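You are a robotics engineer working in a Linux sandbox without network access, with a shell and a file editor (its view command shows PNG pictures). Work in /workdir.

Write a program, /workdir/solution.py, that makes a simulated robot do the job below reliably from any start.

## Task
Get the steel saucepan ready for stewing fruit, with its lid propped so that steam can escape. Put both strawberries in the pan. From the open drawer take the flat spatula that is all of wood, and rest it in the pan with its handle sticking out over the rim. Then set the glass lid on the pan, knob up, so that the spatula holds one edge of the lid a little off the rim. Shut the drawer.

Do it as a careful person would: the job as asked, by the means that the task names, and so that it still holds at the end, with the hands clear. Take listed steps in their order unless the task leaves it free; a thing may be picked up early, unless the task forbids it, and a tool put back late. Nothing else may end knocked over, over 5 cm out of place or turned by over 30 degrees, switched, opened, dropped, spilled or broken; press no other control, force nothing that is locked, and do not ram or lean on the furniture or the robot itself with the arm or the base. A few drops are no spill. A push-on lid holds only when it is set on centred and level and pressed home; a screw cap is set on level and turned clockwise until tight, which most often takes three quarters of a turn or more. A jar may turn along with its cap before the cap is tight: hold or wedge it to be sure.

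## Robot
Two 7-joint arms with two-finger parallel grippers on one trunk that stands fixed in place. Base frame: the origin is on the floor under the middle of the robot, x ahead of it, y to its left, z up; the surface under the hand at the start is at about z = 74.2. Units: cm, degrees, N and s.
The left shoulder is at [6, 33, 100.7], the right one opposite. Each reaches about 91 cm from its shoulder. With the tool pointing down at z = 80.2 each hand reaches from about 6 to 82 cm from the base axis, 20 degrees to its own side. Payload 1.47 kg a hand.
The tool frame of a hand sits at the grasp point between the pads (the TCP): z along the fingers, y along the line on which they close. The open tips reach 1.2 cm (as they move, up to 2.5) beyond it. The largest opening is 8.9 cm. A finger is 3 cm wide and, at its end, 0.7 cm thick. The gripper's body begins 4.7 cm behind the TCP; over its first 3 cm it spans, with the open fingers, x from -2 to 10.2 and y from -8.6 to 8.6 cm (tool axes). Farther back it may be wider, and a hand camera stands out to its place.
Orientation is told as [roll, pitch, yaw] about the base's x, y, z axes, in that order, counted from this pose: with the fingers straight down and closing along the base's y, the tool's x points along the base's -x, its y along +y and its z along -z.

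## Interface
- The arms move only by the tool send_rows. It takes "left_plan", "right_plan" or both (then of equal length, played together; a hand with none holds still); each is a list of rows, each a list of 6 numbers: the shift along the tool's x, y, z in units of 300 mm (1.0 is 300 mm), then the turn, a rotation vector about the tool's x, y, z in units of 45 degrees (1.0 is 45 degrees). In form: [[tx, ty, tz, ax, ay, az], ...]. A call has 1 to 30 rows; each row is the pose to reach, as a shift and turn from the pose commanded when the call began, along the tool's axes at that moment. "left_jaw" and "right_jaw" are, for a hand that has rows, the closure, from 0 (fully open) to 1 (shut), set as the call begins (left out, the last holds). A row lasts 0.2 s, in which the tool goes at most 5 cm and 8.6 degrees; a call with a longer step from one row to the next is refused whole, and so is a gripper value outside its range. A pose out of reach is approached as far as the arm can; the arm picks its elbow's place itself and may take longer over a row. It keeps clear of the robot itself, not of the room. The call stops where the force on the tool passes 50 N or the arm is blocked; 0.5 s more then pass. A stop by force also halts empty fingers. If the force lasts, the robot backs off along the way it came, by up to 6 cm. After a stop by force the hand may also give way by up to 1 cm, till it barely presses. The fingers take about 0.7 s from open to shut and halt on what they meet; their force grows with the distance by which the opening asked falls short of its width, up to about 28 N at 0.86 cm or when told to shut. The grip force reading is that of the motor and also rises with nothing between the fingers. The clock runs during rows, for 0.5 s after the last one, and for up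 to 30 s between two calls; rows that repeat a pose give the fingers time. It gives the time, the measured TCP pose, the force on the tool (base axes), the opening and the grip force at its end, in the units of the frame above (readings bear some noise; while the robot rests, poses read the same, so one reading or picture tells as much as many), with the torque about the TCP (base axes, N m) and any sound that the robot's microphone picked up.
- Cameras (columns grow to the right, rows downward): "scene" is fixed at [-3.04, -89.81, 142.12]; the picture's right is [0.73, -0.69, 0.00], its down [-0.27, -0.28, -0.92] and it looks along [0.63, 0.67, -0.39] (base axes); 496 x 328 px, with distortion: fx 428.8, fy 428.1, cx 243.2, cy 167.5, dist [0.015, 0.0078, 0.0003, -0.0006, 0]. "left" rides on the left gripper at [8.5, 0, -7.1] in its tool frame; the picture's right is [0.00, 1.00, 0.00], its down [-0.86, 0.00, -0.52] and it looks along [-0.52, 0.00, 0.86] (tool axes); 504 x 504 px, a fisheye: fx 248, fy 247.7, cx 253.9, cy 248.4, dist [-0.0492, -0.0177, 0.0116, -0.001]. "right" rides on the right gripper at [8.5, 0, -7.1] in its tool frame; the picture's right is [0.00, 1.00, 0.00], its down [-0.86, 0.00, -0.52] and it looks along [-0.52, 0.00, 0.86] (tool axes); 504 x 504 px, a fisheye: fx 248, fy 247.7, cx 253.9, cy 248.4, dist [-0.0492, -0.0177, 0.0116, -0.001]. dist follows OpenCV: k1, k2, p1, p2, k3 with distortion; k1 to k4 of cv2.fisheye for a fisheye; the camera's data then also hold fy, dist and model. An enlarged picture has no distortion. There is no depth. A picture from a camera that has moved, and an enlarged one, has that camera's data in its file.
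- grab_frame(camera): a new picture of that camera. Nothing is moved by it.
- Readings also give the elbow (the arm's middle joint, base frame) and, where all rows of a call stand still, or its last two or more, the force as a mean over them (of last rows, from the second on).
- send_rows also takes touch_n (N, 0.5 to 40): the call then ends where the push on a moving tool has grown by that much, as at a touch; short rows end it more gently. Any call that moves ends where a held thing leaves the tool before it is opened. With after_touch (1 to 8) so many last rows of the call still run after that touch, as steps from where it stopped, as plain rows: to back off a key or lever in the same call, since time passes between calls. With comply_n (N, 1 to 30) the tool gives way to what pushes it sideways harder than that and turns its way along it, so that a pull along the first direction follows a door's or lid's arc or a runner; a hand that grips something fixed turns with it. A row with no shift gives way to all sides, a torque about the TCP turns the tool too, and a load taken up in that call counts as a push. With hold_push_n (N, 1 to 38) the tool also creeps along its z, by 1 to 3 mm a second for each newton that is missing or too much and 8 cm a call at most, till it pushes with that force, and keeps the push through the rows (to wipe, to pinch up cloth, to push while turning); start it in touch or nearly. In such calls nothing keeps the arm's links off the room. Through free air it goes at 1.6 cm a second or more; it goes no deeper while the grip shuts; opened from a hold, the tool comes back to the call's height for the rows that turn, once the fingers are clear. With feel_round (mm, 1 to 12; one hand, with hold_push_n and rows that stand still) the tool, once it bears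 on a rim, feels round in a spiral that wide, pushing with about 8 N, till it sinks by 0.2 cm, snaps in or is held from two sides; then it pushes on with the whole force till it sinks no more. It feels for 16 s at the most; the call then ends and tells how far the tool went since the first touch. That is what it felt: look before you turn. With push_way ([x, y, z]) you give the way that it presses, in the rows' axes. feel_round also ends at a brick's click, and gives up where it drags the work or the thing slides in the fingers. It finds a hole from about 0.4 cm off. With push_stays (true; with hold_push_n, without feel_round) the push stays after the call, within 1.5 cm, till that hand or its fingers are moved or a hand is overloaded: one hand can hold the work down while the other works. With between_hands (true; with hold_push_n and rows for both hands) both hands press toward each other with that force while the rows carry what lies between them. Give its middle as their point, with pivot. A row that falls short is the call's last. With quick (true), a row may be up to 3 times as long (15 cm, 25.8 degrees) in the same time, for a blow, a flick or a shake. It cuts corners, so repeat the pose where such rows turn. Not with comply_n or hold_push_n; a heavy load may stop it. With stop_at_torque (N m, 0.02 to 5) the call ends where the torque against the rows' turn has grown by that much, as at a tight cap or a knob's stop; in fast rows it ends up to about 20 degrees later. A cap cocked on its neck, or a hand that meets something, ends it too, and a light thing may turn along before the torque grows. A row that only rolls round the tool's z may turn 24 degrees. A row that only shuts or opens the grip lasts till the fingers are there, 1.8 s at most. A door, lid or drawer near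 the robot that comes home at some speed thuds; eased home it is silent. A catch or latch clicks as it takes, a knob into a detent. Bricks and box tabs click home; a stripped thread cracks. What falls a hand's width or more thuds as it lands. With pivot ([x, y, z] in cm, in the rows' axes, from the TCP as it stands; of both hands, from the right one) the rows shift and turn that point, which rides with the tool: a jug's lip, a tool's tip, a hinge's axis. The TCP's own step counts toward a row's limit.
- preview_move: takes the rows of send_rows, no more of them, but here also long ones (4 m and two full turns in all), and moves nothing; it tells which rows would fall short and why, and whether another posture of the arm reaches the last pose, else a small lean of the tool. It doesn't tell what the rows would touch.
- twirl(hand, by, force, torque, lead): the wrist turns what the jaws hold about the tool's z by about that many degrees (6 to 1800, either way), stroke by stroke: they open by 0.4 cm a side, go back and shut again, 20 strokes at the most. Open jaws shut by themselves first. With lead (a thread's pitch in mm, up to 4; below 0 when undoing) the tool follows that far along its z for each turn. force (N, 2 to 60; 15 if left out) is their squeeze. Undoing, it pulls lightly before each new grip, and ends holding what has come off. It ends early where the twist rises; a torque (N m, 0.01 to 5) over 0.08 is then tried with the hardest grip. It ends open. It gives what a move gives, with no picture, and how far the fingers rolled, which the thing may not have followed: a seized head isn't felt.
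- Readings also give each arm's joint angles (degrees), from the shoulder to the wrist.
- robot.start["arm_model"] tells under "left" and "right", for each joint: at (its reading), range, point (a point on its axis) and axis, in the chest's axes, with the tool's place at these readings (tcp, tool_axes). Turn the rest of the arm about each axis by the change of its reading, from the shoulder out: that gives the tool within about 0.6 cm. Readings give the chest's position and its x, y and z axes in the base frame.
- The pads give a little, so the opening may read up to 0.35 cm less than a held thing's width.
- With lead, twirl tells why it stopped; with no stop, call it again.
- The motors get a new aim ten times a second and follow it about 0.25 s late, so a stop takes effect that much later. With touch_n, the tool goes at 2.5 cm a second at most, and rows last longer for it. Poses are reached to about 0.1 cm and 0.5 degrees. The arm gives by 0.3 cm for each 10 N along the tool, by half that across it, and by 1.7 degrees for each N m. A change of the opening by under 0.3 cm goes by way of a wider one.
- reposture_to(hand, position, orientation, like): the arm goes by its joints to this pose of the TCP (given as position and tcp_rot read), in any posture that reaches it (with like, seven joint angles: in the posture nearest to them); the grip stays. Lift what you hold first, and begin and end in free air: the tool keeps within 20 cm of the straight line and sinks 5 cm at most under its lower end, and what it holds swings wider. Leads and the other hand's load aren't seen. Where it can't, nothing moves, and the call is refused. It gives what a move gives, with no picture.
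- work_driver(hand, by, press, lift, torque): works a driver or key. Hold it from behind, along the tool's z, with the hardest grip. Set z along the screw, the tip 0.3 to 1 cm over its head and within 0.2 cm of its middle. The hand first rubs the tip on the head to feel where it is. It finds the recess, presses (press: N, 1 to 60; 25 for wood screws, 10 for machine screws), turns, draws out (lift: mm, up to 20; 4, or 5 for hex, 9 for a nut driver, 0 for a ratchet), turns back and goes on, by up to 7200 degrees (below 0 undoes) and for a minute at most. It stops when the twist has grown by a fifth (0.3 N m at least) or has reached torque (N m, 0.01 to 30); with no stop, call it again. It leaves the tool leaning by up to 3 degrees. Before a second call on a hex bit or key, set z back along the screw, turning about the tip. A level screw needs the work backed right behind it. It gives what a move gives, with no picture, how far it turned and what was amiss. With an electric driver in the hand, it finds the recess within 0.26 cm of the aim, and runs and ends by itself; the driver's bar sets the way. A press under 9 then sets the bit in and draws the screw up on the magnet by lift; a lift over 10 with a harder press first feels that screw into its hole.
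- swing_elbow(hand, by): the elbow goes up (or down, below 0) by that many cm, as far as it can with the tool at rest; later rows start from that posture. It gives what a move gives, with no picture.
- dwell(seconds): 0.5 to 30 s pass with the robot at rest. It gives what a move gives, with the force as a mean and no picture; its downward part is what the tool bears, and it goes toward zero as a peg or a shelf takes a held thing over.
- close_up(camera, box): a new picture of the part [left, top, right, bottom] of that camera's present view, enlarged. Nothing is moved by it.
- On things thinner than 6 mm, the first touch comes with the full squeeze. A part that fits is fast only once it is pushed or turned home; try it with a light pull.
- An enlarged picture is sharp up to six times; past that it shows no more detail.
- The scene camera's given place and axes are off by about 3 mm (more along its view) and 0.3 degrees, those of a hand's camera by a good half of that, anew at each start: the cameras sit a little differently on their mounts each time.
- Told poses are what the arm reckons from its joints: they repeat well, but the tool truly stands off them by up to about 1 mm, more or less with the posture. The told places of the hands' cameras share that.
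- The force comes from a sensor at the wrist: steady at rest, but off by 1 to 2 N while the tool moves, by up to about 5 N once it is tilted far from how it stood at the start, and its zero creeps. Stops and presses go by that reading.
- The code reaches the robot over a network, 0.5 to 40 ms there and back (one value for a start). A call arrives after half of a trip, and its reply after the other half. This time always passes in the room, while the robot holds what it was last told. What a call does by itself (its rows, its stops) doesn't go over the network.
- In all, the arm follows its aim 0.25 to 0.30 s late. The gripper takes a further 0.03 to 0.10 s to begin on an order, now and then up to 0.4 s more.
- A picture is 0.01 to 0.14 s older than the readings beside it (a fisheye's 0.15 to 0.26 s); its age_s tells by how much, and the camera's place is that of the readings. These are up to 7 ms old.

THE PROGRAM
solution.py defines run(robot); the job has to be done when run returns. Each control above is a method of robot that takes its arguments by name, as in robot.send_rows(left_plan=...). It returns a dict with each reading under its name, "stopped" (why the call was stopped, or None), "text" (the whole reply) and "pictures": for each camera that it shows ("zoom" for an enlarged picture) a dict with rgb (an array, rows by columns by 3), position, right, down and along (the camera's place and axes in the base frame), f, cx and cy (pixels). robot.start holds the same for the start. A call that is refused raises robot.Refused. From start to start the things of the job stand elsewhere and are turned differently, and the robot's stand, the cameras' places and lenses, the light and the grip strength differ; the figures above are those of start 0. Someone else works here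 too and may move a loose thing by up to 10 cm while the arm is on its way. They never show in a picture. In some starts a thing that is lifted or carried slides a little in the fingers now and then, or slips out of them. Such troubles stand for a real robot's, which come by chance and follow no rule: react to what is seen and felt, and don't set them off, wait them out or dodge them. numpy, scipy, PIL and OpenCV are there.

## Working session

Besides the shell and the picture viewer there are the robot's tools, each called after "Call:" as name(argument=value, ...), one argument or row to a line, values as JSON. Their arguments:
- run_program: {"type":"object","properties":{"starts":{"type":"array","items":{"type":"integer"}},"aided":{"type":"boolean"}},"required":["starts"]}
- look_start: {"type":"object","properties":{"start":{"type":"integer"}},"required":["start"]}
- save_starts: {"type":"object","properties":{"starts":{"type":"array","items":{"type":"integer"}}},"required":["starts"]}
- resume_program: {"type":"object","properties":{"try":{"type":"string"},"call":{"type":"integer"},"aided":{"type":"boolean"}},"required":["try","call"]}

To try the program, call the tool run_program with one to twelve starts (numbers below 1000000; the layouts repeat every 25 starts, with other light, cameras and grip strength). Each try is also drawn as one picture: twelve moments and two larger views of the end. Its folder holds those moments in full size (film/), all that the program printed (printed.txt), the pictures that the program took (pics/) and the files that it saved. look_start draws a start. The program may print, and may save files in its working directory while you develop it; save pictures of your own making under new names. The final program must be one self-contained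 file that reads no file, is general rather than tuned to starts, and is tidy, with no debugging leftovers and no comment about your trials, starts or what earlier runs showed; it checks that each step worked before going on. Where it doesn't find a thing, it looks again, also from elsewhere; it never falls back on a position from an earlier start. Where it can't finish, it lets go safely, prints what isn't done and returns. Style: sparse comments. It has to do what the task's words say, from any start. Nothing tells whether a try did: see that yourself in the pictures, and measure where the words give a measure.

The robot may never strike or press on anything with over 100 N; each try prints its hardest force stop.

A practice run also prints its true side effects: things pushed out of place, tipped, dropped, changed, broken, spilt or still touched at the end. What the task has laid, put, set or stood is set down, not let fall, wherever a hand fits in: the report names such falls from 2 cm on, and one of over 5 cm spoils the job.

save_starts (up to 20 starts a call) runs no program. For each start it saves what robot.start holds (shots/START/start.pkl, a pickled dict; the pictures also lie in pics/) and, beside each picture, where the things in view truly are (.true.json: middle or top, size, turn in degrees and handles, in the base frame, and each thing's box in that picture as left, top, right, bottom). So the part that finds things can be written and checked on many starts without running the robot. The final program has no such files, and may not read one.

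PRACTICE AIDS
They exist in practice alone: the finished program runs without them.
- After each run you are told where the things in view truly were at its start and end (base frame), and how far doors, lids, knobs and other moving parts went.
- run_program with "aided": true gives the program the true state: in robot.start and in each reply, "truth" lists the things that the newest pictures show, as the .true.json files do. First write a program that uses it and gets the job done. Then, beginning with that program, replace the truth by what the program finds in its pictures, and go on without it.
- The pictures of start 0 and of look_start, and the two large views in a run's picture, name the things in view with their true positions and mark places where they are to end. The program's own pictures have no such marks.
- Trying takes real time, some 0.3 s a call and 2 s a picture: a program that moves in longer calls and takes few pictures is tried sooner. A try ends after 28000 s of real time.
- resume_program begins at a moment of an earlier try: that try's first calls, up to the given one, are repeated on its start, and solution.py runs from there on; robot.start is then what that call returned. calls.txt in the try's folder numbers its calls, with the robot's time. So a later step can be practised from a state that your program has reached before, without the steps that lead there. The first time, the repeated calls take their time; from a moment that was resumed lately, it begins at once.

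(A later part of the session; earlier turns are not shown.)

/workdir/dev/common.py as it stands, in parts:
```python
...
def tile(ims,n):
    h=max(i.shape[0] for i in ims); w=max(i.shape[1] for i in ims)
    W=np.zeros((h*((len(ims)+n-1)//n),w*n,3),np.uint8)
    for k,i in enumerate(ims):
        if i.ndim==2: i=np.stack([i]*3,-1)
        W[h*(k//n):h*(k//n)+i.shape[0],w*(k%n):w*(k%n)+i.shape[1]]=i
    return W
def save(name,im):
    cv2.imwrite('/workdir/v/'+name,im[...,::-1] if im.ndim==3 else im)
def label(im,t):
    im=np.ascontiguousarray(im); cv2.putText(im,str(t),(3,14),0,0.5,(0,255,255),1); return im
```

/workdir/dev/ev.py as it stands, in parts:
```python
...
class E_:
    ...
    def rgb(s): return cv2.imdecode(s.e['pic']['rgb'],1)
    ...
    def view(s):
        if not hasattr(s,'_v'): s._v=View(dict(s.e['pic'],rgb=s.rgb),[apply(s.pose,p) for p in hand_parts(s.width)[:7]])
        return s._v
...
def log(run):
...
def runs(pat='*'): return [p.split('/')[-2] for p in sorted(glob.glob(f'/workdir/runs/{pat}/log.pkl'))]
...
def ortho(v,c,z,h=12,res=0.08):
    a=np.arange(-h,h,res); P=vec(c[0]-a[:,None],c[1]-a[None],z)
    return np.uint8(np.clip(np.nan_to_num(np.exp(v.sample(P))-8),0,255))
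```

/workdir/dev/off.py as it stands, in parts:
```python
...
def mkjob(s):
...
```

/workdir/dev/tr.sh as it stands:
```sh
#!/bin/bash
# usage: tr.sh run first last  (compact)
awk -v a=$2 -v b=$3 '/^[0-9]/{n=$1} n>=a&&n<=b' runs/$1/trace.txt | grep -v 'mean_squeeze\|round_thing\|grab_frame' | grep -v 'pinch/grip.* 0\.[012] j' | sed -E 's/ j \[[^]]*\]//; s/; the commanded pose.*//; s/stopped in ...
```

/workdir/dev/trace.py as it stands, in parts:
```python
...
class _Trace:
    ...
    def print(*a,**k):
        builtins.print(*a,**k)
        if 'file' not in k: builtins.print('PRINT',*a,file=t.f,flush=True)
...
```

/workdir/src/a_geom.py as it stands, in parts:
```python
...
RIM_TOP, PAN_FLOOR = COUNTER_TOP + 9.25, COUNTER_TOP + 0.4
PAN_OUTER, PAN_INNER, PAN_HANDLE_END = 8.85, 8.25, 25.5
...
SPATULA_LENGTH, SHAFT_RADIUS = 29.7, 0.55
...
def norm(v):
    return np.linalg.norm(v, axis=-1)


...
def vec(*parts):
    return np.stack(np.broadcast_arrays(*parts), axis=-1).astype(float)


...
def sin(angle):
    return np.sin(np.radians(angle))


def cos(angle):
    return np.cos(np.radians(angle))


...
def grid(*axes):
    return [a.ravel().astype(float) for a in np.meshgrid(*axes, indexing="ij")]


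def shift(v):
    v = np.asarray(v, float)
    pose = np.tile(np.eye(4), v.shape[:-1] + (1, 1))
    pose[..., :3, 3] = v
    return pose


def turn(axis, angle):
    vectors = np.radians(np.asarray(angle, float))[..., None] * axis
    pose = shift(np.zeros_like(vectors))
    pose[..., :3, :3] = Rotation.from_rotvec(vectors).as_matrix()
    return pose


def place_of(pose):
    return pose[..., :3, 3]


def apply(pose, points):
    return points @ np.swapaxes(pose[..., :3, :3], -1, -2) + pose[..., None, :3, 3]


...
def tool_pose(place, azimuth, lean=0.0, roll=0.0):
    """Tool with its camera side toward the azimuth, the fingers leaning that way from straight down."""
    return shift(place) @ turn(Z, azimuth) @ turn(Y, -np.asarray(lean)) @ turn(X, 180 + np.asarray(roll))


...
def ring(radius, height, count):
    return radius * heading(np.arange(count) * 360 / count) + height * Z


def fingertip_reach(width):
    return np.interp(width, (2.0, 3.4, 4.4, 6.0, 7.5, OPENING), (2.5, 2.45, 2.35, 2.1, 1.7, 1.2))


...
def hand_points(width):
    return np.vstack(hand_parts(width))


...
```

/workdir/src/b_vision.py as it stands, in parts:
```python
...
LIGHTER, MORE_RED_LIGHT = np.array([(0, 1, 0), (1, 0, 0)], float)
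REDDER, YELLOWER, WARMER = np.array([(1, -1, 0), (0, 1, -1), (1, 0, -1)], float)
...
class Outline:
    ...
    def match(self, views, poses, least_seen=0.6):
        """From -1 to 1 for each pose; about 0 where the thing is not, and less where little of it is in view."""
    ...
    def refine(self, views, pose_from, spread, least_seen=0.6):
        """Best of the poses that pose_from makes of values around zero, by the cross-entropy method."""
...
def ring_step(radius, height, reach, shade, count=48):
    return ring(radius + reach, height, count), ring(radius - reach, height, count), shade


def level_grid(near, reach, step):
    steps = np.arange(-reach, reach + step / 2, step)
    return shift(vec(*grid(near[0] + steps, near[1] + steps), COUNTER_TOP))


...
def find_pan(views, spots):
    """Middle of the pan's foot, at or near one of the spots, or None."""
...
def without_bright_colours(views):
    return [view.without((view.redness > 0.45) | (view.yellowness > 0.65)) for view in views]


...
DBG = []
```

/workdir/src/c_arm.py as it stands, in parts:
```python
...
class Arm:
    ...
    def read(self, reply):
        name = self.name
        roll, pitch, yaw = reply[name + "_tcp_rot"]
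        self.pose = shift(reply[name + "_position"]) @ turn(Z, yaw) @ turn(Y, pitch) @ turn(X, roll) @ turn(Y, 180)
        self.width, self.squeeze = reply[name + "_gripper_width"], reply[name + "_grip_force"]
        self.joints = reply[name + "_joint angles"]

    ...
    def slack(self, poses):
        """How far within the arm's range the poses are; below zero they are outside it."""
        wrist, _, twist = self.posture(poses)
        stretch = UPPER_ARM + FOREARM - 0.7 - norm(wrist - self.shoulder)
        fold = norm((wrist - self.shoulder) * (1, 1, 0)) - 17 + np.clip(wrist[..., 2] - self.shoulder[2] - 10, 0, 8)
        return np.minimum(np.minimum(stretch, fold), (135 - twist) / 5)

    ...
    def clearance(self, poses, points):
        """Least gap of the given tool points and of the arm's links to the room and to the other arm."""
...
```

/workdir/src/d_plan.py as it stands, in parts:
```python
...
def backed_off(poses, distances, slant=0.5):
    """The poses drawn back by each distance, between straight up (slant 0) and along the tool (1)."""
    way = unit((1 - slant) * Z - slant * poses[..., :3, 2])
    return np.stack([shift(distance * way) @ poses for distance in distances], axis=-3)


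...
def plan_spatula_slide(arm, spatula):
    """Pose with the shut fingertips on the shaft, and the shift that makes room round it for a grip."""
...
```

```bash
cd /workdir; cat > dev/t3.py <<'E'
exec(open('/workdir/dev/off.py').read())
j=mkjob(20); room=j.room; arm=j.right
print(room.edge,room.front,room.end)
sp=shift(vec(50.3,-27.6,74.75))@turn(Z,180)@shift(-14.85*X)
along, azimuth = grid(np.arange(24, 29.6, 1), (90, 75, 60, 45))
spot = apply(sp, vec(along, 0, SHAFT_RADIUS))
poses = tool_pose(spot + fingertip_reach(0) * Z, azimuth)
w=backed_off(poses,(0,4,8,12))
for a,z,ww in zip(along,azimuth,w): print(a,z,arm.slack(ww),arm.clearance(ww,hand_points(0.5)))
print(plan_spatula_slide(arm,sp))
E
python dev/t3.py; grep -a 'SEE drawer\|SEE counter' runs/023_start20/trace.txt
```

```text
48.1 20.000000000000004 -34.800000000000004
24.0 90.0 [10.74 10.74 10.74 10.74] [0.84 1.6  1.53 3.56]
24.0 75.0 [10.94 10.94 10.94 13.74] [0.23 1.41 1.41 3.56]
24.0 60.0 [10.94 10.94 10.94 14.7 ] [-0.57  0.24  1.33  3.73]
24.0 45.0 [10.94 10.94 10.94 14.7 ] [-1.   -1.6   1.37  4.04]
25.0 90.0 [ 9.95  9.95  9.95 10.79] [0.84 1.6  1.6  4.09]
25.0 75.0 [ 9.95  9.95  9.95 13.71] [0.23 1.41 1.41 4.05]
25.0 60.0 [ 9.95  9.95  9.95 13.71] [-0.57  1.24  1.33  4.02]
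25.0 45.0 [ 9.95  9.95  9.95 13.71] [-0.82 -0.82  1.37  4.04]
26.0 90.0 [ 8.97  8.97  8.97 10.85] [0.84 1.6  1.6  4.12]
26.0 75.0 [ 8.97  8.97  8.97 12.73] [0.23 1.41 1.41 4.05]
26.0 60.0 [ 8.97  8.97  8.97 12.73] [-0.57  1.31  1.33  4.02]
26.0 45.0 [ 8.97  8.97  8.97 12.73] [-0.49  0.18  1.37  4.04]
27.0 90.0 [ 7.98  7.98  7.98 10.9 ] [0.84 1.6  1.6  4.12]
27.0 75.0 [ 7.98  7.98  7.98 11.74] [0.23 1.41 1.41 4.05]
27.0 60.0 [ 7.98  7.98  7.98 11.74] [-0.57  1.31  1.33  4.02]
27.0 45.0 [ 7.98  7.98  7.98 11.74] [-0.49  1.02  1.37  4.04]
28.0 90.0 [ 6.99  6.99  6.99 10.75] [0.84 1.6  1.6  4.12]
28.0 75.0 [ 6.99  6.99  6.99 10.75] [0.23 1.41 1.41 4.05]
28.0 60.0 [ 6.99  6.99  6.99 10.75] [-0.57  1.31  1.33  4.02]
28.0 45.0 [ 6.99  6.99  6.99 10.75] [-0.49  1.02  1.37  4.04]
29.0 90.0 [6.01 6.01 6.01 9.77] [0.84 1.6  1.6  4.12]
29.0 75.0 [6.01 6.01 6.01 9.77] [0.23 1.41 1.41 4.05]
29.0 60.0 [6.01 6.01 6.01 9.77] [-0.57  1.31  1.33  4.02]
29.0 45.0 [6.01 6.01 6.01 9.77] [-0.49  1.02  1.37  4.04]
(array([[  0.  ,   1.  ,   0.  ,  36.65],
       [  1.  ,  -0.  ,  -0.  , -27.6 ],
       [  0.  ,   0.  ,  -1.  ,  77.8 ],
       [  0.  ,   0.  ,   0.  ,   1.  ]]), array([-7.,  6.,  0.]))
    SEE counter_edge 48.4 | 0.56
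    SEE drawer (20.0 -34.5) | 0.36 0.47
```

```bash
cd /workdir; awk '/^[0-9]/{n=$1} n>=151&&n<=157' runs/023_start23/trace.txt | cut -c1-420; awk '/^[0-9]/{n=$1} n>=78&&n<=83' runs/023_start23/trace.txt | cut -c1-420; grep -ah 'the commanded pose' runs/02*/trace.txt | sed -E 's/.*(stopped in row)/\1/; s/row [0-9]+/row N/' | sort | uniq -c
```

```text
151 t208 put_berries_in/move_berry/take_berry/back_off/move r [69.18, 24.63, 96.55] [0.9, 55.0, -152.5] F [-1.6, -2.0, -1.2] w 3.81 4.3 j [52, 56, -16, 58, -19, 14, 39]
        TRUE strawberry3.2 [69.5, 25.1, 95.1] -41.0 21
153 t211 put_berries_in/move_berry/travel/move r [69.53, 23.16, 108.37] [0.8, 54.1, -151.8] F [1.5, -4.6, 0.5] w 3.57 0.1 j [47, 49, -9, 50, -15, 28, 27] heard: thud stopped in row 7 (right hand): the held thing left the tool; the commanded pose is now the measured one
        TRUE strawberry3.2 [76.8, 30.0, 92.2] -171.0 129
154 t212 ut_berries_in/move_berry/travel/move/holds_load/mean_squeeze r [69.16, 23.58, 108.17] [0.6, 54.0, -151.4] F [-1.7, -2.2, -0.6] w 3.57 0.0 j [48, 49, -9, 50, -15, 28, 27]
        TRUE strawberry3.2 [76.9, 30.3, 92.1] -179.0 141
155 t213 ut_berries_in/move_berry/travel/move/holds_load/mean_squeeze r [69.16, 23.58, 108.14] [0.6, 53.9, -151.4] F [-1.9, -2.2, -0.5] w 3.57 0.1 j [48, 49, -9, 50, -15, 28, 27]
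PRINT put_berries_in: the right hand lost what it held
157 t217 put_berries_in/sweep/park/travel/move r [40.39, -45.84, 118.04] [0.2, 9.8, 160.7] F [-0.1, 0.3, -0.8] w 3.57 0.0 j [29, -33, -31, 108, -20, 91, 18]
78 t108 put_berries_in/move_berry/take_berry/back_off/move l [80.67, 48.72, 94.96] [0.2, 25.1, 169.1] F [-0.7, 0.1, 0.7] w 3.39 0.2 j [-12, 46, -3, 60, 16, 51, -33] stopped in row 3 (left hand): the held thing left the tool; the commanded pose is now the measured one
        TRUE strawberry3.2 [80.0, 49.4, 92.3] -50.0 21
79 t109 /move_berry/take_berry/back_off/move/holds_load/mean_squeeze r [39.99, -45.97, 118.0] [0.2, 10.1, 160.0] F [0.0, -0.2, -0.5] w 0.45 0.1 j [18, -31, -25, 109, -15, 89, 14]
80 t110 /move_berry/take_berry/back_off/move/holds_load/mean_squeeze r [39.99, -45.97, 117.99] [0.2, 10.1, 160.0] F [-0.2, -0.1, -0.3] w 0.45 0.1 j [18, -31, -25, 109, -15, 89, 14]
PRINT put_berries_in: the left hand lost what it held
81 t112 recover/lift_clear/withdraw/move l [80.65, 48.67, 100.99] [0.1, 25.2, 169.0] F [-0.4, -0.5, 0.1] w 3.39 0.0 j [-13, 46, -3, 51, 15, 60, -30]
83 t115 put_berries_in/sweep/park/travel/move l [40.1, 45.97, 117.92] [-0.1, 9.9, -160.1] F [-0.1, -0.3, 0.2] w 3.39 0.1 j [-10, -26, -6, 109, -3, 86, 2]
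      1 stopped in row N (left hand): the force on the tool changed by as much as was asked; the commanded pose now lies on the row's line, as far along as t
     41 stopped in row N (left hand): the force on the tool changed by as much as was asked; the commanded pose now lies on the row's line, as far along as th
      9 stopped in row N (left hand): the held thing left the tool; the commanded pose is now the measured one
     44 stopped in row N (right hand): the force on the tool changed by as much as was asked; the commanded pose now lies on the row's line, as far along as 
     79 stopped in row N (right hand): the force on the tool changed by as much as was asked; the commanded pose now lies on the row's line, as far along as t
      9 stopped in row N (right hand): the held thing left the tool; the commanded pose is now the measured one
```

```bash
cd /workdir; dev/tr.sh 023_start18 70 100; echo; dev/tr.sh 023_start13 10 32
```

```text
76 t110 pinch/grip l [83.2,48.9,94.2] 0,39,-130 w 3.28 0.3
79 t114 pinch/grip l [83.2,48.9,94.2] 0,39,-130 w 3.12 5.0
82 t117 back_off/move l [81.7,47.4,97.6] 0,39,-130 w 3.12 5.2
  TRUE sb3.2 [82.1,47.9,95.7] -125.0 21
84 t124 move_berry/T l [60.9,-15.5,105.6] 0,20,138 w 3.12 5.3
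  TRUE sb3.2 [60.9,-15.5,103.5] 145.0 39
  SEE pan [61.9,-16.5,91.0] | 0.66 0.35
87 t126 move_berry/T l [60.3,-15.0,105.6] 0,20,138 w 3.12 4.6
  TRUE sb3.2 [60.3,-15.0,103.5] 145.0 39
  SEE pan [62.4,-16.9,91.0] | 0.62 0.41
90 t128 move_berry/T l [60.7,-15.4,105.6] 0,20,138 w 3.12 5.0
  TRUE sb3.2 [60.8,-15.3,103.5] 145.0 39
  SEE pan [62.0,-16.5,91.0] | 0.62 0.35
93 t129 move_berry/T l [60.3,-15.0,105.5] 0,20,138 w 3.12 4.6
  TRUE sb3.2 [60.3,-15.0,103.5] 145.0 39
  SEE pan [62.3,-16.9,91.0] | 0.63 0.40
PRINT put_berries_in: the pan's place is not certain
96 t136 recover/T l [81.8,47.3,97.6] 0,40,-130 w 3.12 4.7
  TRUE sb3.2 [82.2,47.9,95.7] -125.0 21
97 t139 recover/feel l [83.2,48.9,94.2] 0,40,-130 w 3.12 5.3 STOP10 touch
  TRUE sb3.2 [83.6,49.5,92.3] -125.0 21
98 t140 let_go/grip l [83.2,48.9,94.2] 0,40,-130 w 4.44 0.0
99 t142 withdraw/move l [83.2,49.0,100.2] 0,40,-130 w 4.44 0.1

11 t19 sweep/move l [39.8,46.0,117.8] 0,10,-159 w 0.48 0.1
12 t21 sweep/move r [42.9,-13.9,120.9] 0,32,180 w 0.48 0.1
14 t24 sweep/move r [56.0,-41.9,121.0] 0,30,179 w 0.48 0.0
16 t25 sweep/move r [39.9,-45.9,117.9] 0,10,160 w 0.48 0.0
  SEE counter_edge 58.3 | 0.57
  SEE drawer (30.1 -39.6) | 0.40 0.46
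  SEE flat_lid [68.3,-44.0,91.0] az0 el0 tilt0 | 0.43 0.30 0.11 0.06 0.11 0.05
  SEE pan None | 0.36 0.16 0.28 0.03 0.27 0.10
PRINT survey: the pan is not in sight
17 t29 sweep/move l [48.9,7.0,121.0] 0,31,-179 w 0.48 0.1
19 t32 sweep/move l [61.9,35.0,120.9] 0,30,-179 w 0.48 0.1
21 t34 sweep/move l [39.9,46.0,117.9] 0,10,-159 w 0.48 0.1
22 t37 sweep/move r [49.0,-7.0,121.0] 0,31,179 w 0.48 0.1
24 t40 sweep/move r [61.9,-34.9,121.0] 0,30,-180 w 0.48 0.0
26 t42 sweep/move r [39.9,-45.9,118.0] 0,10,160 w 0.48 0.1
  SEE counter_edge 58.2 | 0.53
  SEE drawer (30.2 -39.5) | 0.43 0.47
  SEE flat_lid [68.1,-43.9,91.0] az0 el0 tilt0 | 0.44 0.28 0.09 0.04 0.09 0.04
  SEE pan [82.3,-10.5,91.0] | 0.40 0.18 0.28 0.03 0.26 0.09
  SEE pan_handle -165.0 | 0.50
  SEE berries (([88.6,9.4,92.6] 126.5) ([60.4,43.6,92.6] -145.9)) | 7.90 3.17
  SEE berries (([88.5,9.0,92.6] -94.1) ([60.5,43.5,92.6] -10.4)) | 6.80 6.43
  SEE berries (([88.7,9.9,92.6] 129.4)) | 8.35
  SEE berries (([88.4,10.3,92.6] 140.0)) | 7.15
  SEE all_berries ([88.5,9.0,92.6] [60.5,43.5,92.6]) | 7.15
28 t47 aim_camera/T l [47.8,41.0,113.5] -0,29,-169 w 0.48 0.1
  SEE berries (([88.5,8.9,92.6] -147.7) ([60.2,43.4,92.6] -79.1)) | 4.10 6.73
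31 t50 take_berry/T l [60.1,43.4,100.6] 0,0,100 w 5.64 0.0
  SEE berries (([60.3,42.8,92.6] -90.0)) | 4.37
```

```bash
cd /workdir; cat > dev/t4.py <<'E'
import re,glob,numpy as np
from collections import defaultdict
R=defaultdict(list)
for f in sorted(glob.glob('/workdir/runs/02[1-3]*/trace.txt')):
    L=open(f).read().split('\n'); pan=None
    for l in L:
        m=re.match(r'\s+TRUE saucepan[0-9.]+ \[(.*)\] (\S+)',l)
        if m and pan is None:
            c=eval(m[1]); y=np.radians(float(m[2])); pan=np.array(c[:2])-8.3*np.array([np.cos(y),np.sin(y)])
    who=''; out=defaultdict(list)
    for l in L:
        if l[:1].isdigit(): who=l
        m=re.match(r'\s+SEE pan (None|\[.*\]) \| (.*)',l)
        if m:
            k='survey' if 'survey' in who else 'down' if 'look_down' in who or 'look_at' in who or 'watch' in who else 'hover'
            sc=[float(x) for x in m[2].split()]; sc=[round(a+3*b,2) for a,b in zip(sc[::2],sc[1::2])]
            e=None if m[1]=='None' else round(float(np.linalg.norm(np.array(eval(m[1]))[:2]-pan)),1)
            out[k].append((e,*sc))
    print(f.split('/')[-2][4:],*[k[0]+':'+' '.join('/'.join(map(str,x)) for x in v) for k,v in out.items()])
E
python dev/t4.py
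```

```text
start1 s:0.3/1.51/0.42/0.41 h:0.3/1.92 0.3/1.76 0.3/1.59 d:0.1/1.58
start17 s:0.4/1.28/0.5/0.39 h:0.5/1.41 0.6/1.31 0.6/1.27 None/0.97 None/1.14 None/1.1 None/1.19 None/1.1 None/1.15 None/1.03 None/1.1 None/1.14 None/1.02 None/1.02 None/1.01 d:0.4/1.42/0.52/0.34 0.4/1.46/0.51/0.31 0.2/1.5/0.51/0.3 0.5/1.45/0.47/0.3 0.5/1.78 0.5/1.42/0.53/0.32 0.5/1.33/0.51/0.31 0.2/1.54/0.51/0.37 0.3/1.51/0.5/0.32 0.5/1.62 0.3/1.47/0.51/0.33 0.3/1.48/0.51/0.28 0.3/1.49/0.5/0.35 0.4/1.45/0.52/0.29 0.4/1.76
start2 s:0.2/1.34/0.42/0.48 h:0.2/1.95 0.2/1.95 0.4/1.89 0.4/1.59 d:0.2/1.77 0.4/1.37
start0 s:0.5/1.18/0.41/0.36 h:0.5/1.65 0.5/1.66 0.3/1.8 d:0.2/1.83 0.1/1.44
start10 s:0.2/1.1/0.49/0.35 h:0.4/1.15 0.6/1.37 0.3/1.45 0.2/1.64 0.5/1.45 0.3/1.61 d:0.3/1.28
start11 s:0.3/0.96/0.41/0.41 h:0.2/1.89 0.2/1.79 0.2/1.62 0.3/1.36 d:0.3/1.45
start12 s:0.3/1.15/0.58/0.51 h:0.4/1.28 0.4/1.16 0.2/1.39 0.2/1.7 d:0.2/1.38
start17 s:0.3/1.25/0.49/0.39 h:0.6/1.37 0.6/1.3 0.7/1.21 None/0.69 None/0.13 None/0.32 None/0.52 None/0.48 d:0.3/1.73/0.35/0.34 0.3/1.39/0.32/0.28 0.3/1.54/0.26/0.23 0.4/1.71 0.3/1.71/0.32/0.29 0.3/1.62/0.35/0.24 0.4/1.64/0.3/0.31 0.4/1.6/0.37/0.24 0.2/1.76/0.32/0.28 0.3/1.61/0.38/0.26 0.3/1.66/0.33/0.29 0.3/1.6/0.27/0.29 0.5/1.75
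start3 s:0.3/1.46/0.53/0.47 h:0.3/2.11 0.3/1.97 0.4/1.58 0.4/1.46 d:0.4/1.54
start4 s:0.2/1.29/0.56/0.4 h:0.8/1.55 0.3/1.92 0.4/1.83 0.3/1.85 0.2/1.78 0.3/1.71 d:0.2/1.48
start5 s:0.1/1.16/0.5/0.46 h:0.2/1.89 0.2/2.16 0.1/1.58 d:0.1/1.59
start6 s:0.2/1.02/0.51/0.38 h:0.2/1.7 0.2/1.62 0.3/1.31 0.5/1.2 d:0.4/1.59 0.2/1.3
start7 s:0.4/1.44/0.37/0.37 h:0.4/1.75 0.2/1.87 0.3/1.39 d:0.4/1.37
start8 s:0.4/1.32/0.27/0.42 h:0.3/1.97 0.4/1.72 0.9/1.15 0.4/1.53 0.4/1.61 d:0.3/1.55
start9 s:0.3/1.2/0.6/0.57 h:0.1/2.02 0.2/2.2 0.1/2.22 0.1/1.56 0.1/1.7 d:0.2/1.58
start10 s:0.3/1.1/0.49/0.27 h:0.5/1.39 0.6/1.36 0.2/1.33 d:0.1/1.38 0.2/1.56
start13 s:None/0.84/0.37/0.57 0.7/0.94/0.37/0.53 h:0.5/1.41 0.2/1.5 0.1/1.87 0.1/1.94 d:0.2/1.4 0.2/1.44
start14 s:0.5/1.37/0.44/0.53 h:0.1/2.23 0.1/2.28 0.2/2.09 0.3/2.1 d:0.2/1.62 0.2/1.87
start15 s:0.2/1.49/0.41/0.42 h:0.3/1.86 0.2/1.7 d:0.3/1.9 0.4/1.68
start16 s:0.6/0.94/0.35/0.52 h:0.9/1.23 0.2/1.55 0.2/1.31 0.3/1.58 d:0.8/1.18/0.28/0.28 0.5/1.32/0.45/0.05 1.2/1.14 0.8/1.14/0.33/0.26 1.2/0.99
start17 s:0.5/1.29/0.49/0.3 h:0.6/1.33 0.6/1.28 0.6/1.38 0.7/1.3 0.6/1.24 d:0.2/1.41 0.3/1.61
start18 s:0.3/1.35/0.27/0.46 h:0.5/1.44 0.5/1.48 0.4/1.71 0.2/1.85 0.4/1.67 0.1/1.83 0.2/1.7 d:0.3/2.02 0.2/1.96 0.4/2.02
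start19 s:0.3/1.27/0.35/0.46 h:0.1/2.02 0.0/1.94 d:0.1/1.88 0.1/1.75
start20 s:0.3/1.39/0.39/0.35 h:0.3/2.2 0.2/2.12 0.2/1.71 d:0.3/1.91 0.3/1.86
start21 s:0.2/1.0/0.58/0.45 h:0.2/2.02 0.1/1.96 d:0.1/1.56 0.0/1.45 0.5/1.96
start23 s:0.2/1.25/0.5/0.54 h:0.2/1.9 0.1/1.93 d:0.2/1.85 0.1/1.8 0.5/1.89 0.1/1.8 0.2/1.83
start9 s:0.5/1.25/0.61/0.33 h:0.1/2.08 0.4/1.71 0.1/2.18 0.1/2.23 0.1/2.06 d:0.2/1.8 0.3/1.81
```

```bash
cd /workdir; grep -a -B2 'SEE pan ' runs/023_start16/trace.txt | grep -v grab_frame | cut -c1-150; cat > dev/t3.py <<'E'
exec(open('/workdir/dev/ev.py').read())
L=log('023_start16'); ims=[]
for e in L:
    if ('move_berry' in e.who and 'take_berry' not in e.who) or 'watch' in e.who:
        v=e.view; DBG.clear(); p=find_pan([v],level_grid(e.room.pan,1.4,0.7))
        print(e.n,e.who,v.place,None if p is None else p-e.room.pan,np.array(DBG))
        if p is None: continue
        im=e.rgb[...,::-1].copy() if 0 else e.rgb.copy()
        im=ortho(v,e.room.pan,RIM_TOP-0.1,12,0.06)
        for q,c in((e.room.pan,(0,255,0)),(p,(255,0,0))):
            for r in q+ring(PAN_OUTER,0,36):
                cv2.circle(im,(int((e.room.pan[1]-r[1]+12)/0.06),int((e.room.pan[0]-r[0]+12)/0.06)),1,c,-1)
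        ims.append(label(im,str(e.n)))
save(tile(ims[:9],3))
E
python dev/t3.py
```

```text
    SEE drawer (30.2 -39.8) | 0.34 0.44
    SEE flat_lid [68.3, -47.8, 91.0] az0 el0 tilt0 | 0.43 0.28 0.09 0.04 0.09 0.04
    SEE pan [82.3, 0.3, 91.0] | 0.40 0.18 0.26 0.03 0.25 0.09
--
        TRUE strawberry3.4 [78.5, 1.4, 103.7] 10.0 16
    SEE pan [80.9, -0.1, 91.0] | 0.57 0.22
--
        TRUE strawberry3.4 [71.3, 0.9, 112.2] 10.0 21
    SEE pan [81.0, -0.2, 91.0] | 0.58 0.20 0.22 0.02 0.19 0.03
--
        TRUE strawberry3.4 [73.9, 7.1, 112.4] 9.0 21
    SEE pan [82.2, 0.2, 91.0] | 0.54 0.26 0.15 0.10 0.11 -0.02
--
55 t86 ut_berries_in/move_berry/look_down_on/aim_camera/travel/move l [70.49, 5.27, 113.4] [0.2, 30.0, 156.8] F [-0.5, 0.2, 0.2] w 4.13 0.1 j [11, 24,
    SEE pan [80.8, 0.6, 91.0] | 0.57 0.19
58 t88 _in/move_berry/pan_stays/look_down_on/aim_camera/travel/move l [70.92, 1.16, 113.83] [-15.2, 30.0, 152.3] F [-0.2, -0.1, 0.0] w 4.13 0.0 j [24,
    SEE pan [81.0, -0.1, 91.0] | 0.54 0.20 0.18 0.05 0.14 0.04
--
        TRUE strawberry3.2 [82.7, -1.8, 103.4] -7.0 51
    SEE pan [82.0, 0.0, 91.0] | 0.35 0.40
--
        TRUE strawberry3.2 [80.3, -0.4, 103.4] 6.0 46
    SEE pan [81.7, 0.1, 91.0] | 0.50 0.27
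--
        TRUE strawberry3.2 [82.1, -0.4, 103.4] 6.0 46
    SEE pan [81.9, 0.2, 91.0] | 0.38 0.40
--
102 t148 ut_berries_in/move_berry/look_down_on/aim_camera/travel/move l [70.15, 5.32, 113.45] [0.1, 30.0, 156.7] F [-0.5, 0.0, 0.3] w 4.0 0.0 j [8, 24
    SEE pan [80.7, 0.5, 91.0] | 0.48 0.17
42 put_berries_in/move_berry/look [ 81.82   0.33 115.48] [0.38 0.47 0.  ] [0.56 0.19]
45 put_berries_in/move_berry/pan_stays/look_down_on/look [ 73.58  -2.46 123.81] [-0.8  -0.12  0.  ] [0.57 0.2 ]
48 put_berries_in/move_berry/pan_stays/look_down_on/look [ 78.16   8.33 123.87] [-0.74  1.    0.  ] [0.59 0.19]
56 put_berries_in/move_berry/look_down_on/look [ 74.02   3.75 123.75] [-0.96  0.63  0.  ] [0.54 0.19]
59 put_berries_in/move_berry/pan_stays/look_down_on/look [ 73.53  -2.34 123.94] [-0.76  0.    0.  ] [0.53 0.2 ]
90 put_berries_in/move_berry/look [ 83.01  -1.73 115.99] [0.24 0.1  0.  ] [0.34 0.4 ]
93 put_berries_in/move_berry/look [ 81.64  -0.61 115.87] [-0.09  0.17  0.  ] [0.5  0.27]
96 put_berries_in/move_berry/look [ 83.43  -0.66 115.89] [0.11 0.27 0.  ] [0.38 0.4 ]
103 put_berries_in/move_berry/look_down_on/look [ 73.64   3.77 123.79] [0.33 0.28 0.  ] [0.5  0.24]
106 rest_spatula/watch_pan/look [ 67.23  30.57 124.9 ] [-0.77  0.38  0.  ] [0.44 0.16]Traceback (most recent call last):
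  File "/workdir/dev/t3.py", line 14, in <module>
    save(tile(ims[:9],3))
    ~~~~^^^^^^^^^^^^^^^^^
TypeError: save() missing 1 required positional argument: 'im'
```

View /workdir/v/a.png

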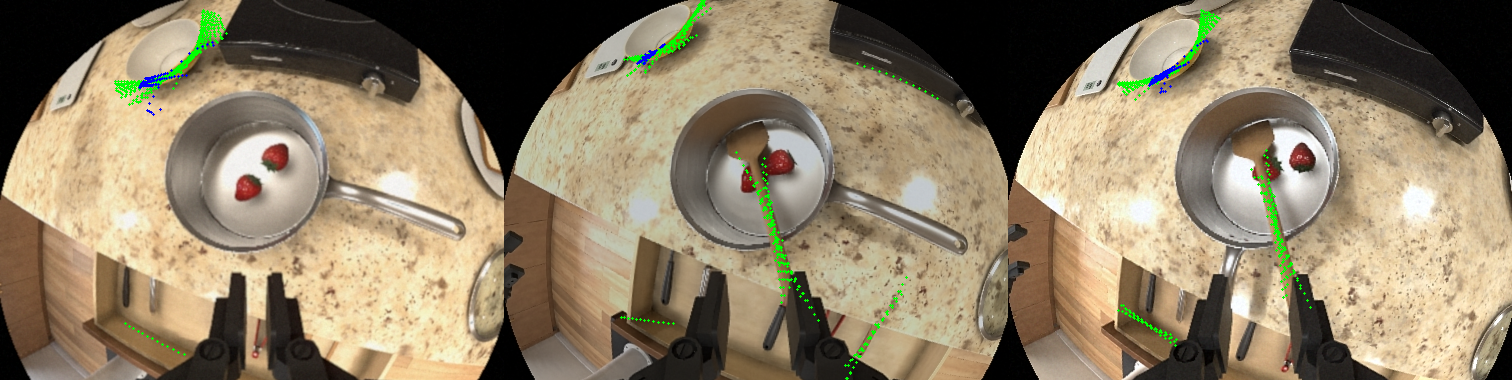

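```bash
cd /workdir; grep -n 'def ' dev/common.py; sed -i "s/save(tile(ims\[:9\],3))/save('a',tile(ims[:8],4))/" dev/t3.py; python dev/t3.py >/dev/null; ls -la v/a.png
```

```text
2:def load(s):
10:def project(pic,P):
24:def ortho(pic,z,x0,x1,y0,y1,res):
29:def tile(ims,n):
36:def save(name,im):
38:def label(im,t):
-rw-r--r-- 1 agent agent 1022286 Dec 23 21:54 v/a.pngTraceback (most recent call last):
  File "/workdir/dev/t3.py", line 14, in <module>
    save('a',tile(ims[:8],4))
    ~~~~^^^^^^^^^^^^^^^^^^^^^
  File "/workdir/dev/common.py", line 37, in save
    cv2.imwrite('/workdir/v/'+name,im[...,::-1] if im.ndim==3 else im)
    ~~~~~~~~~~~^^^^^^^^^^^^^^^^^^^^^^^^^^^^^^^^^^^^^^^^^^^^^^^^^^^^^^^
cv2.error: OpenCV(4.12.0) /io/opencv/modules/imgcodecs/src/loadsave.cpp:1051: error: (-2:Unspecified error) could not find a writer for the specified extension in function 'imwrite_'
```

View /workdir/v/a.png

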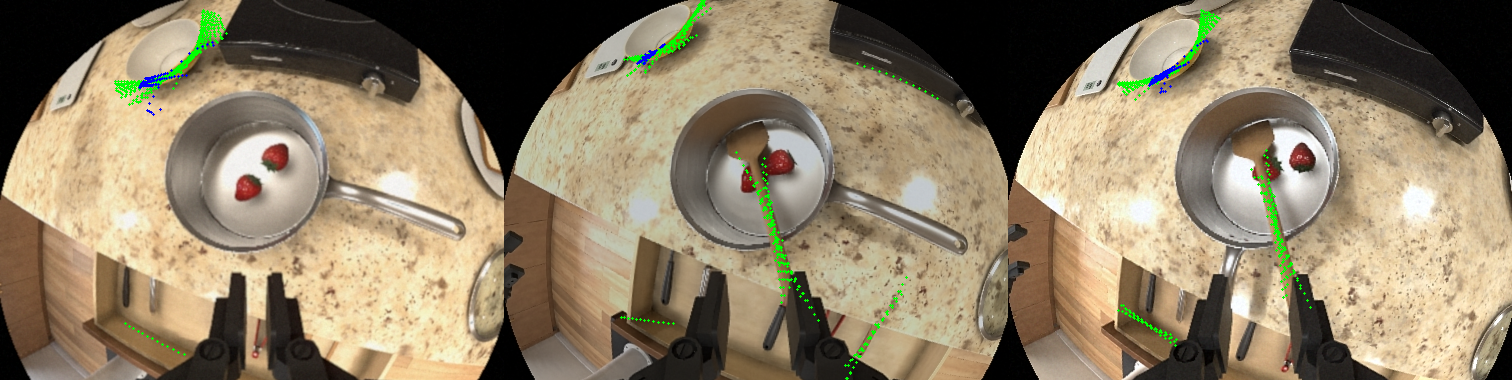

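```bash
cd /workdir; sed -i "s/save('a',/save('a.png',/" dev/t3.py; python dev/t3.py >/dev/null; ls -la v/a.png
```

```text
-rw-r--r-- 1 agent agent 1372896 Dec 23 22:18 v/a.png
```

View /workdir/v/a.png

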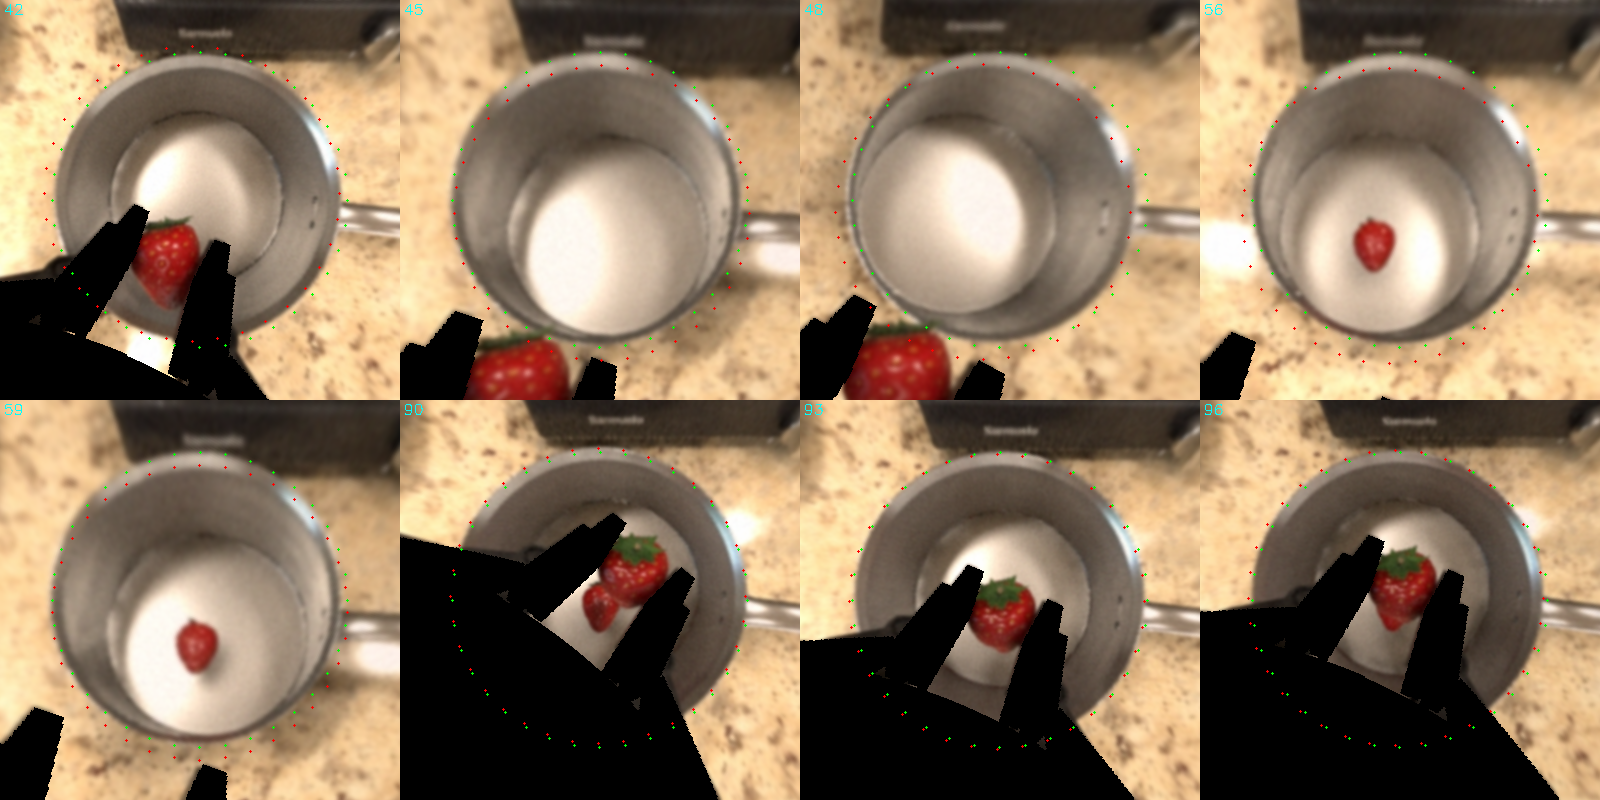

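```bash
cd /workdir; nproc; cat > dev/t3.py <<'E'
exec(open('/workdir/dev/ev.py').read())
from multiprocessing import Pool
class Abs(Outline):
    @staticmethod
    def agreement(s): return abs(s)/(1+abs(s))
VAR=[(c,r,h,re) for c in (0,1) for r,h in ((8.85,9.15),(8.75,9.15),(8.65,9.15),(8.55,9.15),(8.75,8.9),(8.7,9.0)) for re in (0.16,0.25)]
def f(run):
    cv2.setNumThreads(1); out=[]
    for e in log(run):
        k='d' if 'look_down' in e.who else 'w' if 'watch' in e.who else 'h'
        if ('move_berry' in e.who and 'take_berry' not in e.who or 'watch' in e.who) and norm((e.view.place-e.room.pan)[:2])<(45 if k=='w' else 22):
            v=without_bright_colours([e.view]); row=[]
            for c,r,h,re in VAR:
                o=(Abs if c else Outline)(ring_step(r,h,re,(MORE_RED_LIGHT + WARMER) / 0.5, 72))
                p,s=o.refine(v,lambda x,y: shift(vec(x+0.4,y-0.3,0)+e.room.pan),(0.5,0.5))
                row.append((norm(place_of(p)-e.room.pan),s))
            out.append((k,row))
    return out
with Pool(4) as P: R=sum(P.map(f,runs('023*')+runs('022*')[:1]+runs('022*')[5:11]),[])
for i,v in enumerate(VAR):
    print(v,*['%s n%d m%.2f p90 %.2f max%.2f s%.2f/%.2f |'%(k,len(a),a[:,0].mean(),np.percentile(a[:,0],90),a[:,0].max(),a[:,1].mean(),a[:,1].min()) for k in 'dhw' for a in [np.array([r[i] for kk,r in R if kk==k])]])
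E
time python dev/t3.py
```

```text
2
(0, 8.85, 9.15, 0.16) d n40 m0.31 p90 0.47 max0.54 s0.37/0.24 | h n59 m0.27 p90 0.50 max0.69 s0.42/0.19 | w n41 m0.56 p90 0.84 max1.26 s0.25/0.13 |
(0, 8.85, 9.15, 0.25) d n40 m0.30 p90 0.45 max0.62 s0.43/0.28 | h n59 m0.29 p90 0.54 max0.80 s0.48/0.27 | w n41 m0.55 p90 0.84 max1.30 s0.32/0.15 |
(0, 8.75, 9.15, 0.16) d n40 m0.24 p90 0.35 max0.53 s0.36/0.24 | h n59 m0.31 p90 0.52 max0.62 s0.41/0.25 | w n41 m0.43 p90 0.65 max1.00 s0.26/0.17 |
(0, 8.75, 9.15, 0.25) d n40 m0.24 p90 0.36 max0.55 s0.42/0.29 | h n59 m0.30 p90 0.48 max0.64 s0.48/0.30 | w n41 m0.43 p90 0.64 max1.01 s0.33/0.22 |
(0, 8.65, 9.15, 0.16) d n40 m0.21 p90 0.33 max0.52 s0.34/0.24 | h n59 m0.36 p90 0.61 max0.66 s0.40/0.27 | w n41 m0.35 p90 0.50 max0.91 s0.27/0.18 |
(0, 8.65, 9.15, 0.25) d n40 m0.24 p90 0.41 max0.52 s0.41/0.31 | h n59 m0.38 p90 0.67 max0.74 s0.47/0.32 | w n41 m0.35 p90 0.54 max0.94 s0.34/0.22 |
(0, 8.55, 9.15, 0.16) d n40 m0.27 p90 0.47 max0.53 s0.32/0.16 | h n59 m0.45 p90 0.72 max0.78 s0.39/0.08 | w n41 m0.32 p90 0.53 max0.91 s0.27/0.17 |
(0, 8.55, 9.15, 0.25) d n40 m0.31 p90 0.48 max0.57 s0.39/0.19 | h n59 m0.46 p90 0.72 max0.82 s0.46/0.27 | w n41 m0.33 p90 0.52 max0.91 s0.34/0.23 |
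(0, 8.75, 8.9, 0.16) d n40 m0.21 p90 0.30 max0.47 s0.34/0.25 | h n59 m0.36 p90 0.60 max0.68 s0.40/0.31 | w n41 m0.50 p90 0.78 max1.26 s0.27/0.17 |
(0, 8.75, 8.9, 0.25) d n40 m0.22 p90 0.32 max0.46 s0.41/0.30 | h n59 m0.40 p90 0.66 max0.73 s0.47/0.37 | w n41 m0.49 p90 0.76 max1.28 s0.34/0.22 |
(0, 8.7, 9.0, 0.16) d n40 m0.20 p90 0.31 max0.48 s0.33/0.23 | h n59 m0.36 p90 0.61 max0.65 s0.40/0.24 | w n41 m0.41 p90 0.64 max1.11 s0.27/0.17 |
(0, 8.7, 9.0, 0.25) d n40 m0.22 p90 0.36 max0.50 s0.41/0.31 | h n59 m0.41 p90 0.68 max0.74 s0.47/0.37 | w n41 m0.41 p90 0.64 max1.13 s0.34/0.22 |
(1, 8.85, 9.15, 0.16) d n40 m0.29 p90 0.42 max0.78 s0.41/0.28 | h n59 m0.27 p90 0.47 max0.78 s0.45/0.29 | w n41 m0.56 p90 0.94 max1.26 s0.31/0.21 |
(1, 8.85, 9.15, 0.25) d n40 m0.29 p90 0.44 max0.68 s0.48/0.36 | h n59 m0.26 p90 0.44 max0.80 s0.51/0.35 | w n41 m0.54 p90 0.92 max1.27 s0.38/0.28 |
(1, 8.75, 9.15, 0.16) d n40 m0.31 p90 0.59 max1.04 s0.40/0.31 | h n59 m0.31 p90 0.51 max0.61 s0.44/0.30 | w n41 m0.49 p90 0.79 max1.14 s0.31/0.22 |
(1, 8.75, 9.15, 0.25) d n40 m0.29 p90 0.52 max0.81 s0.47/0.39 | h n59 m0.31 p90 0.53 max0.65 s0.50/0.36 | w n41 m0.50 p90 0.85 max1.28 s0.38/0.28 |
(1, 8.65, 9.15, 0.16) d n40 m0.32 p90 0.61 max0.77 s0.38/0.31 | h n59 m0.35 p90 0.52 max0.63 s0.43/0.32 | w n41 m0.45 p90 0.76 max1.13 s0.30/0.21 |
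(1, 8.65, 9.15, 0.25) d n40 m0.30 p90 0.57 max0.72 s0.45/0.38 | h n59 m0.38 p90 0.60 max0.71 s0.50/0.40 | w n41 m0.44 p90 0.78 max1.12 s0.38/0.28 |
(1, 8.55, 9.15, 0.16) d n40 m0.37 p90 0.62 max0.74 s0.36/0.28 | h n59 m0.44 p90 0.65 max0.77 s0.42/0.33 | w n41 m0.39 p90 0.72 max0.97 s0.29/0.21 |
(1, 8.55, 9.15, 0.25) d n40 m0.39 p90 0.61 max0.70 s0.43/0.37 | h n59 m0.47 p90 0.69 max0.79 s0.49/0.41 | w n41 m0.40 p90 0.75 max1.11 s0.37/0.27 |
(1, 8.75, 8.9, 0.16) d n40 m0.35 p90 0.68 max0.87 s0.38/0.31 | h n59 m0.35 p90 0.50 max0.64 s0.42/0.21 | w n41 m0.66 p90 1.03 max1.42 s0.30/0.21 |
(1, 8.75, 8.9, 0.25) d n40 m0.32 p90 0.68 max0.80 s0.45/0.38 | h n59 m0.39 p90 0.58 max0.72 s0.49/0.41 | w n41 m0.65 p90 1.00 max1.28 s0.38/0.27 |
(1, 8.7, 9.0, 0.16) d n40 m0.35 p90 0.67 max0.83 s0.38/0.30 | h n59 m0.35 p90 0.52 max0.65 s0.42/0.32 | w n41 m0.55 p90 0.88 max1.30 s0.30/0.21 |
(1, 8.7, 9.0, 0.25) d n40 m0.31 p90 0.65 max0.76 s0.45/0.38 | h n59 m0.39 p90 0.60 max0.70 s0.49/0.42 | w n41 m0.57 p90 0.97 max1.32 s0.38/0.28 |
real	0m25.551s
user	0m47.951s
sys	0m1.238s
```

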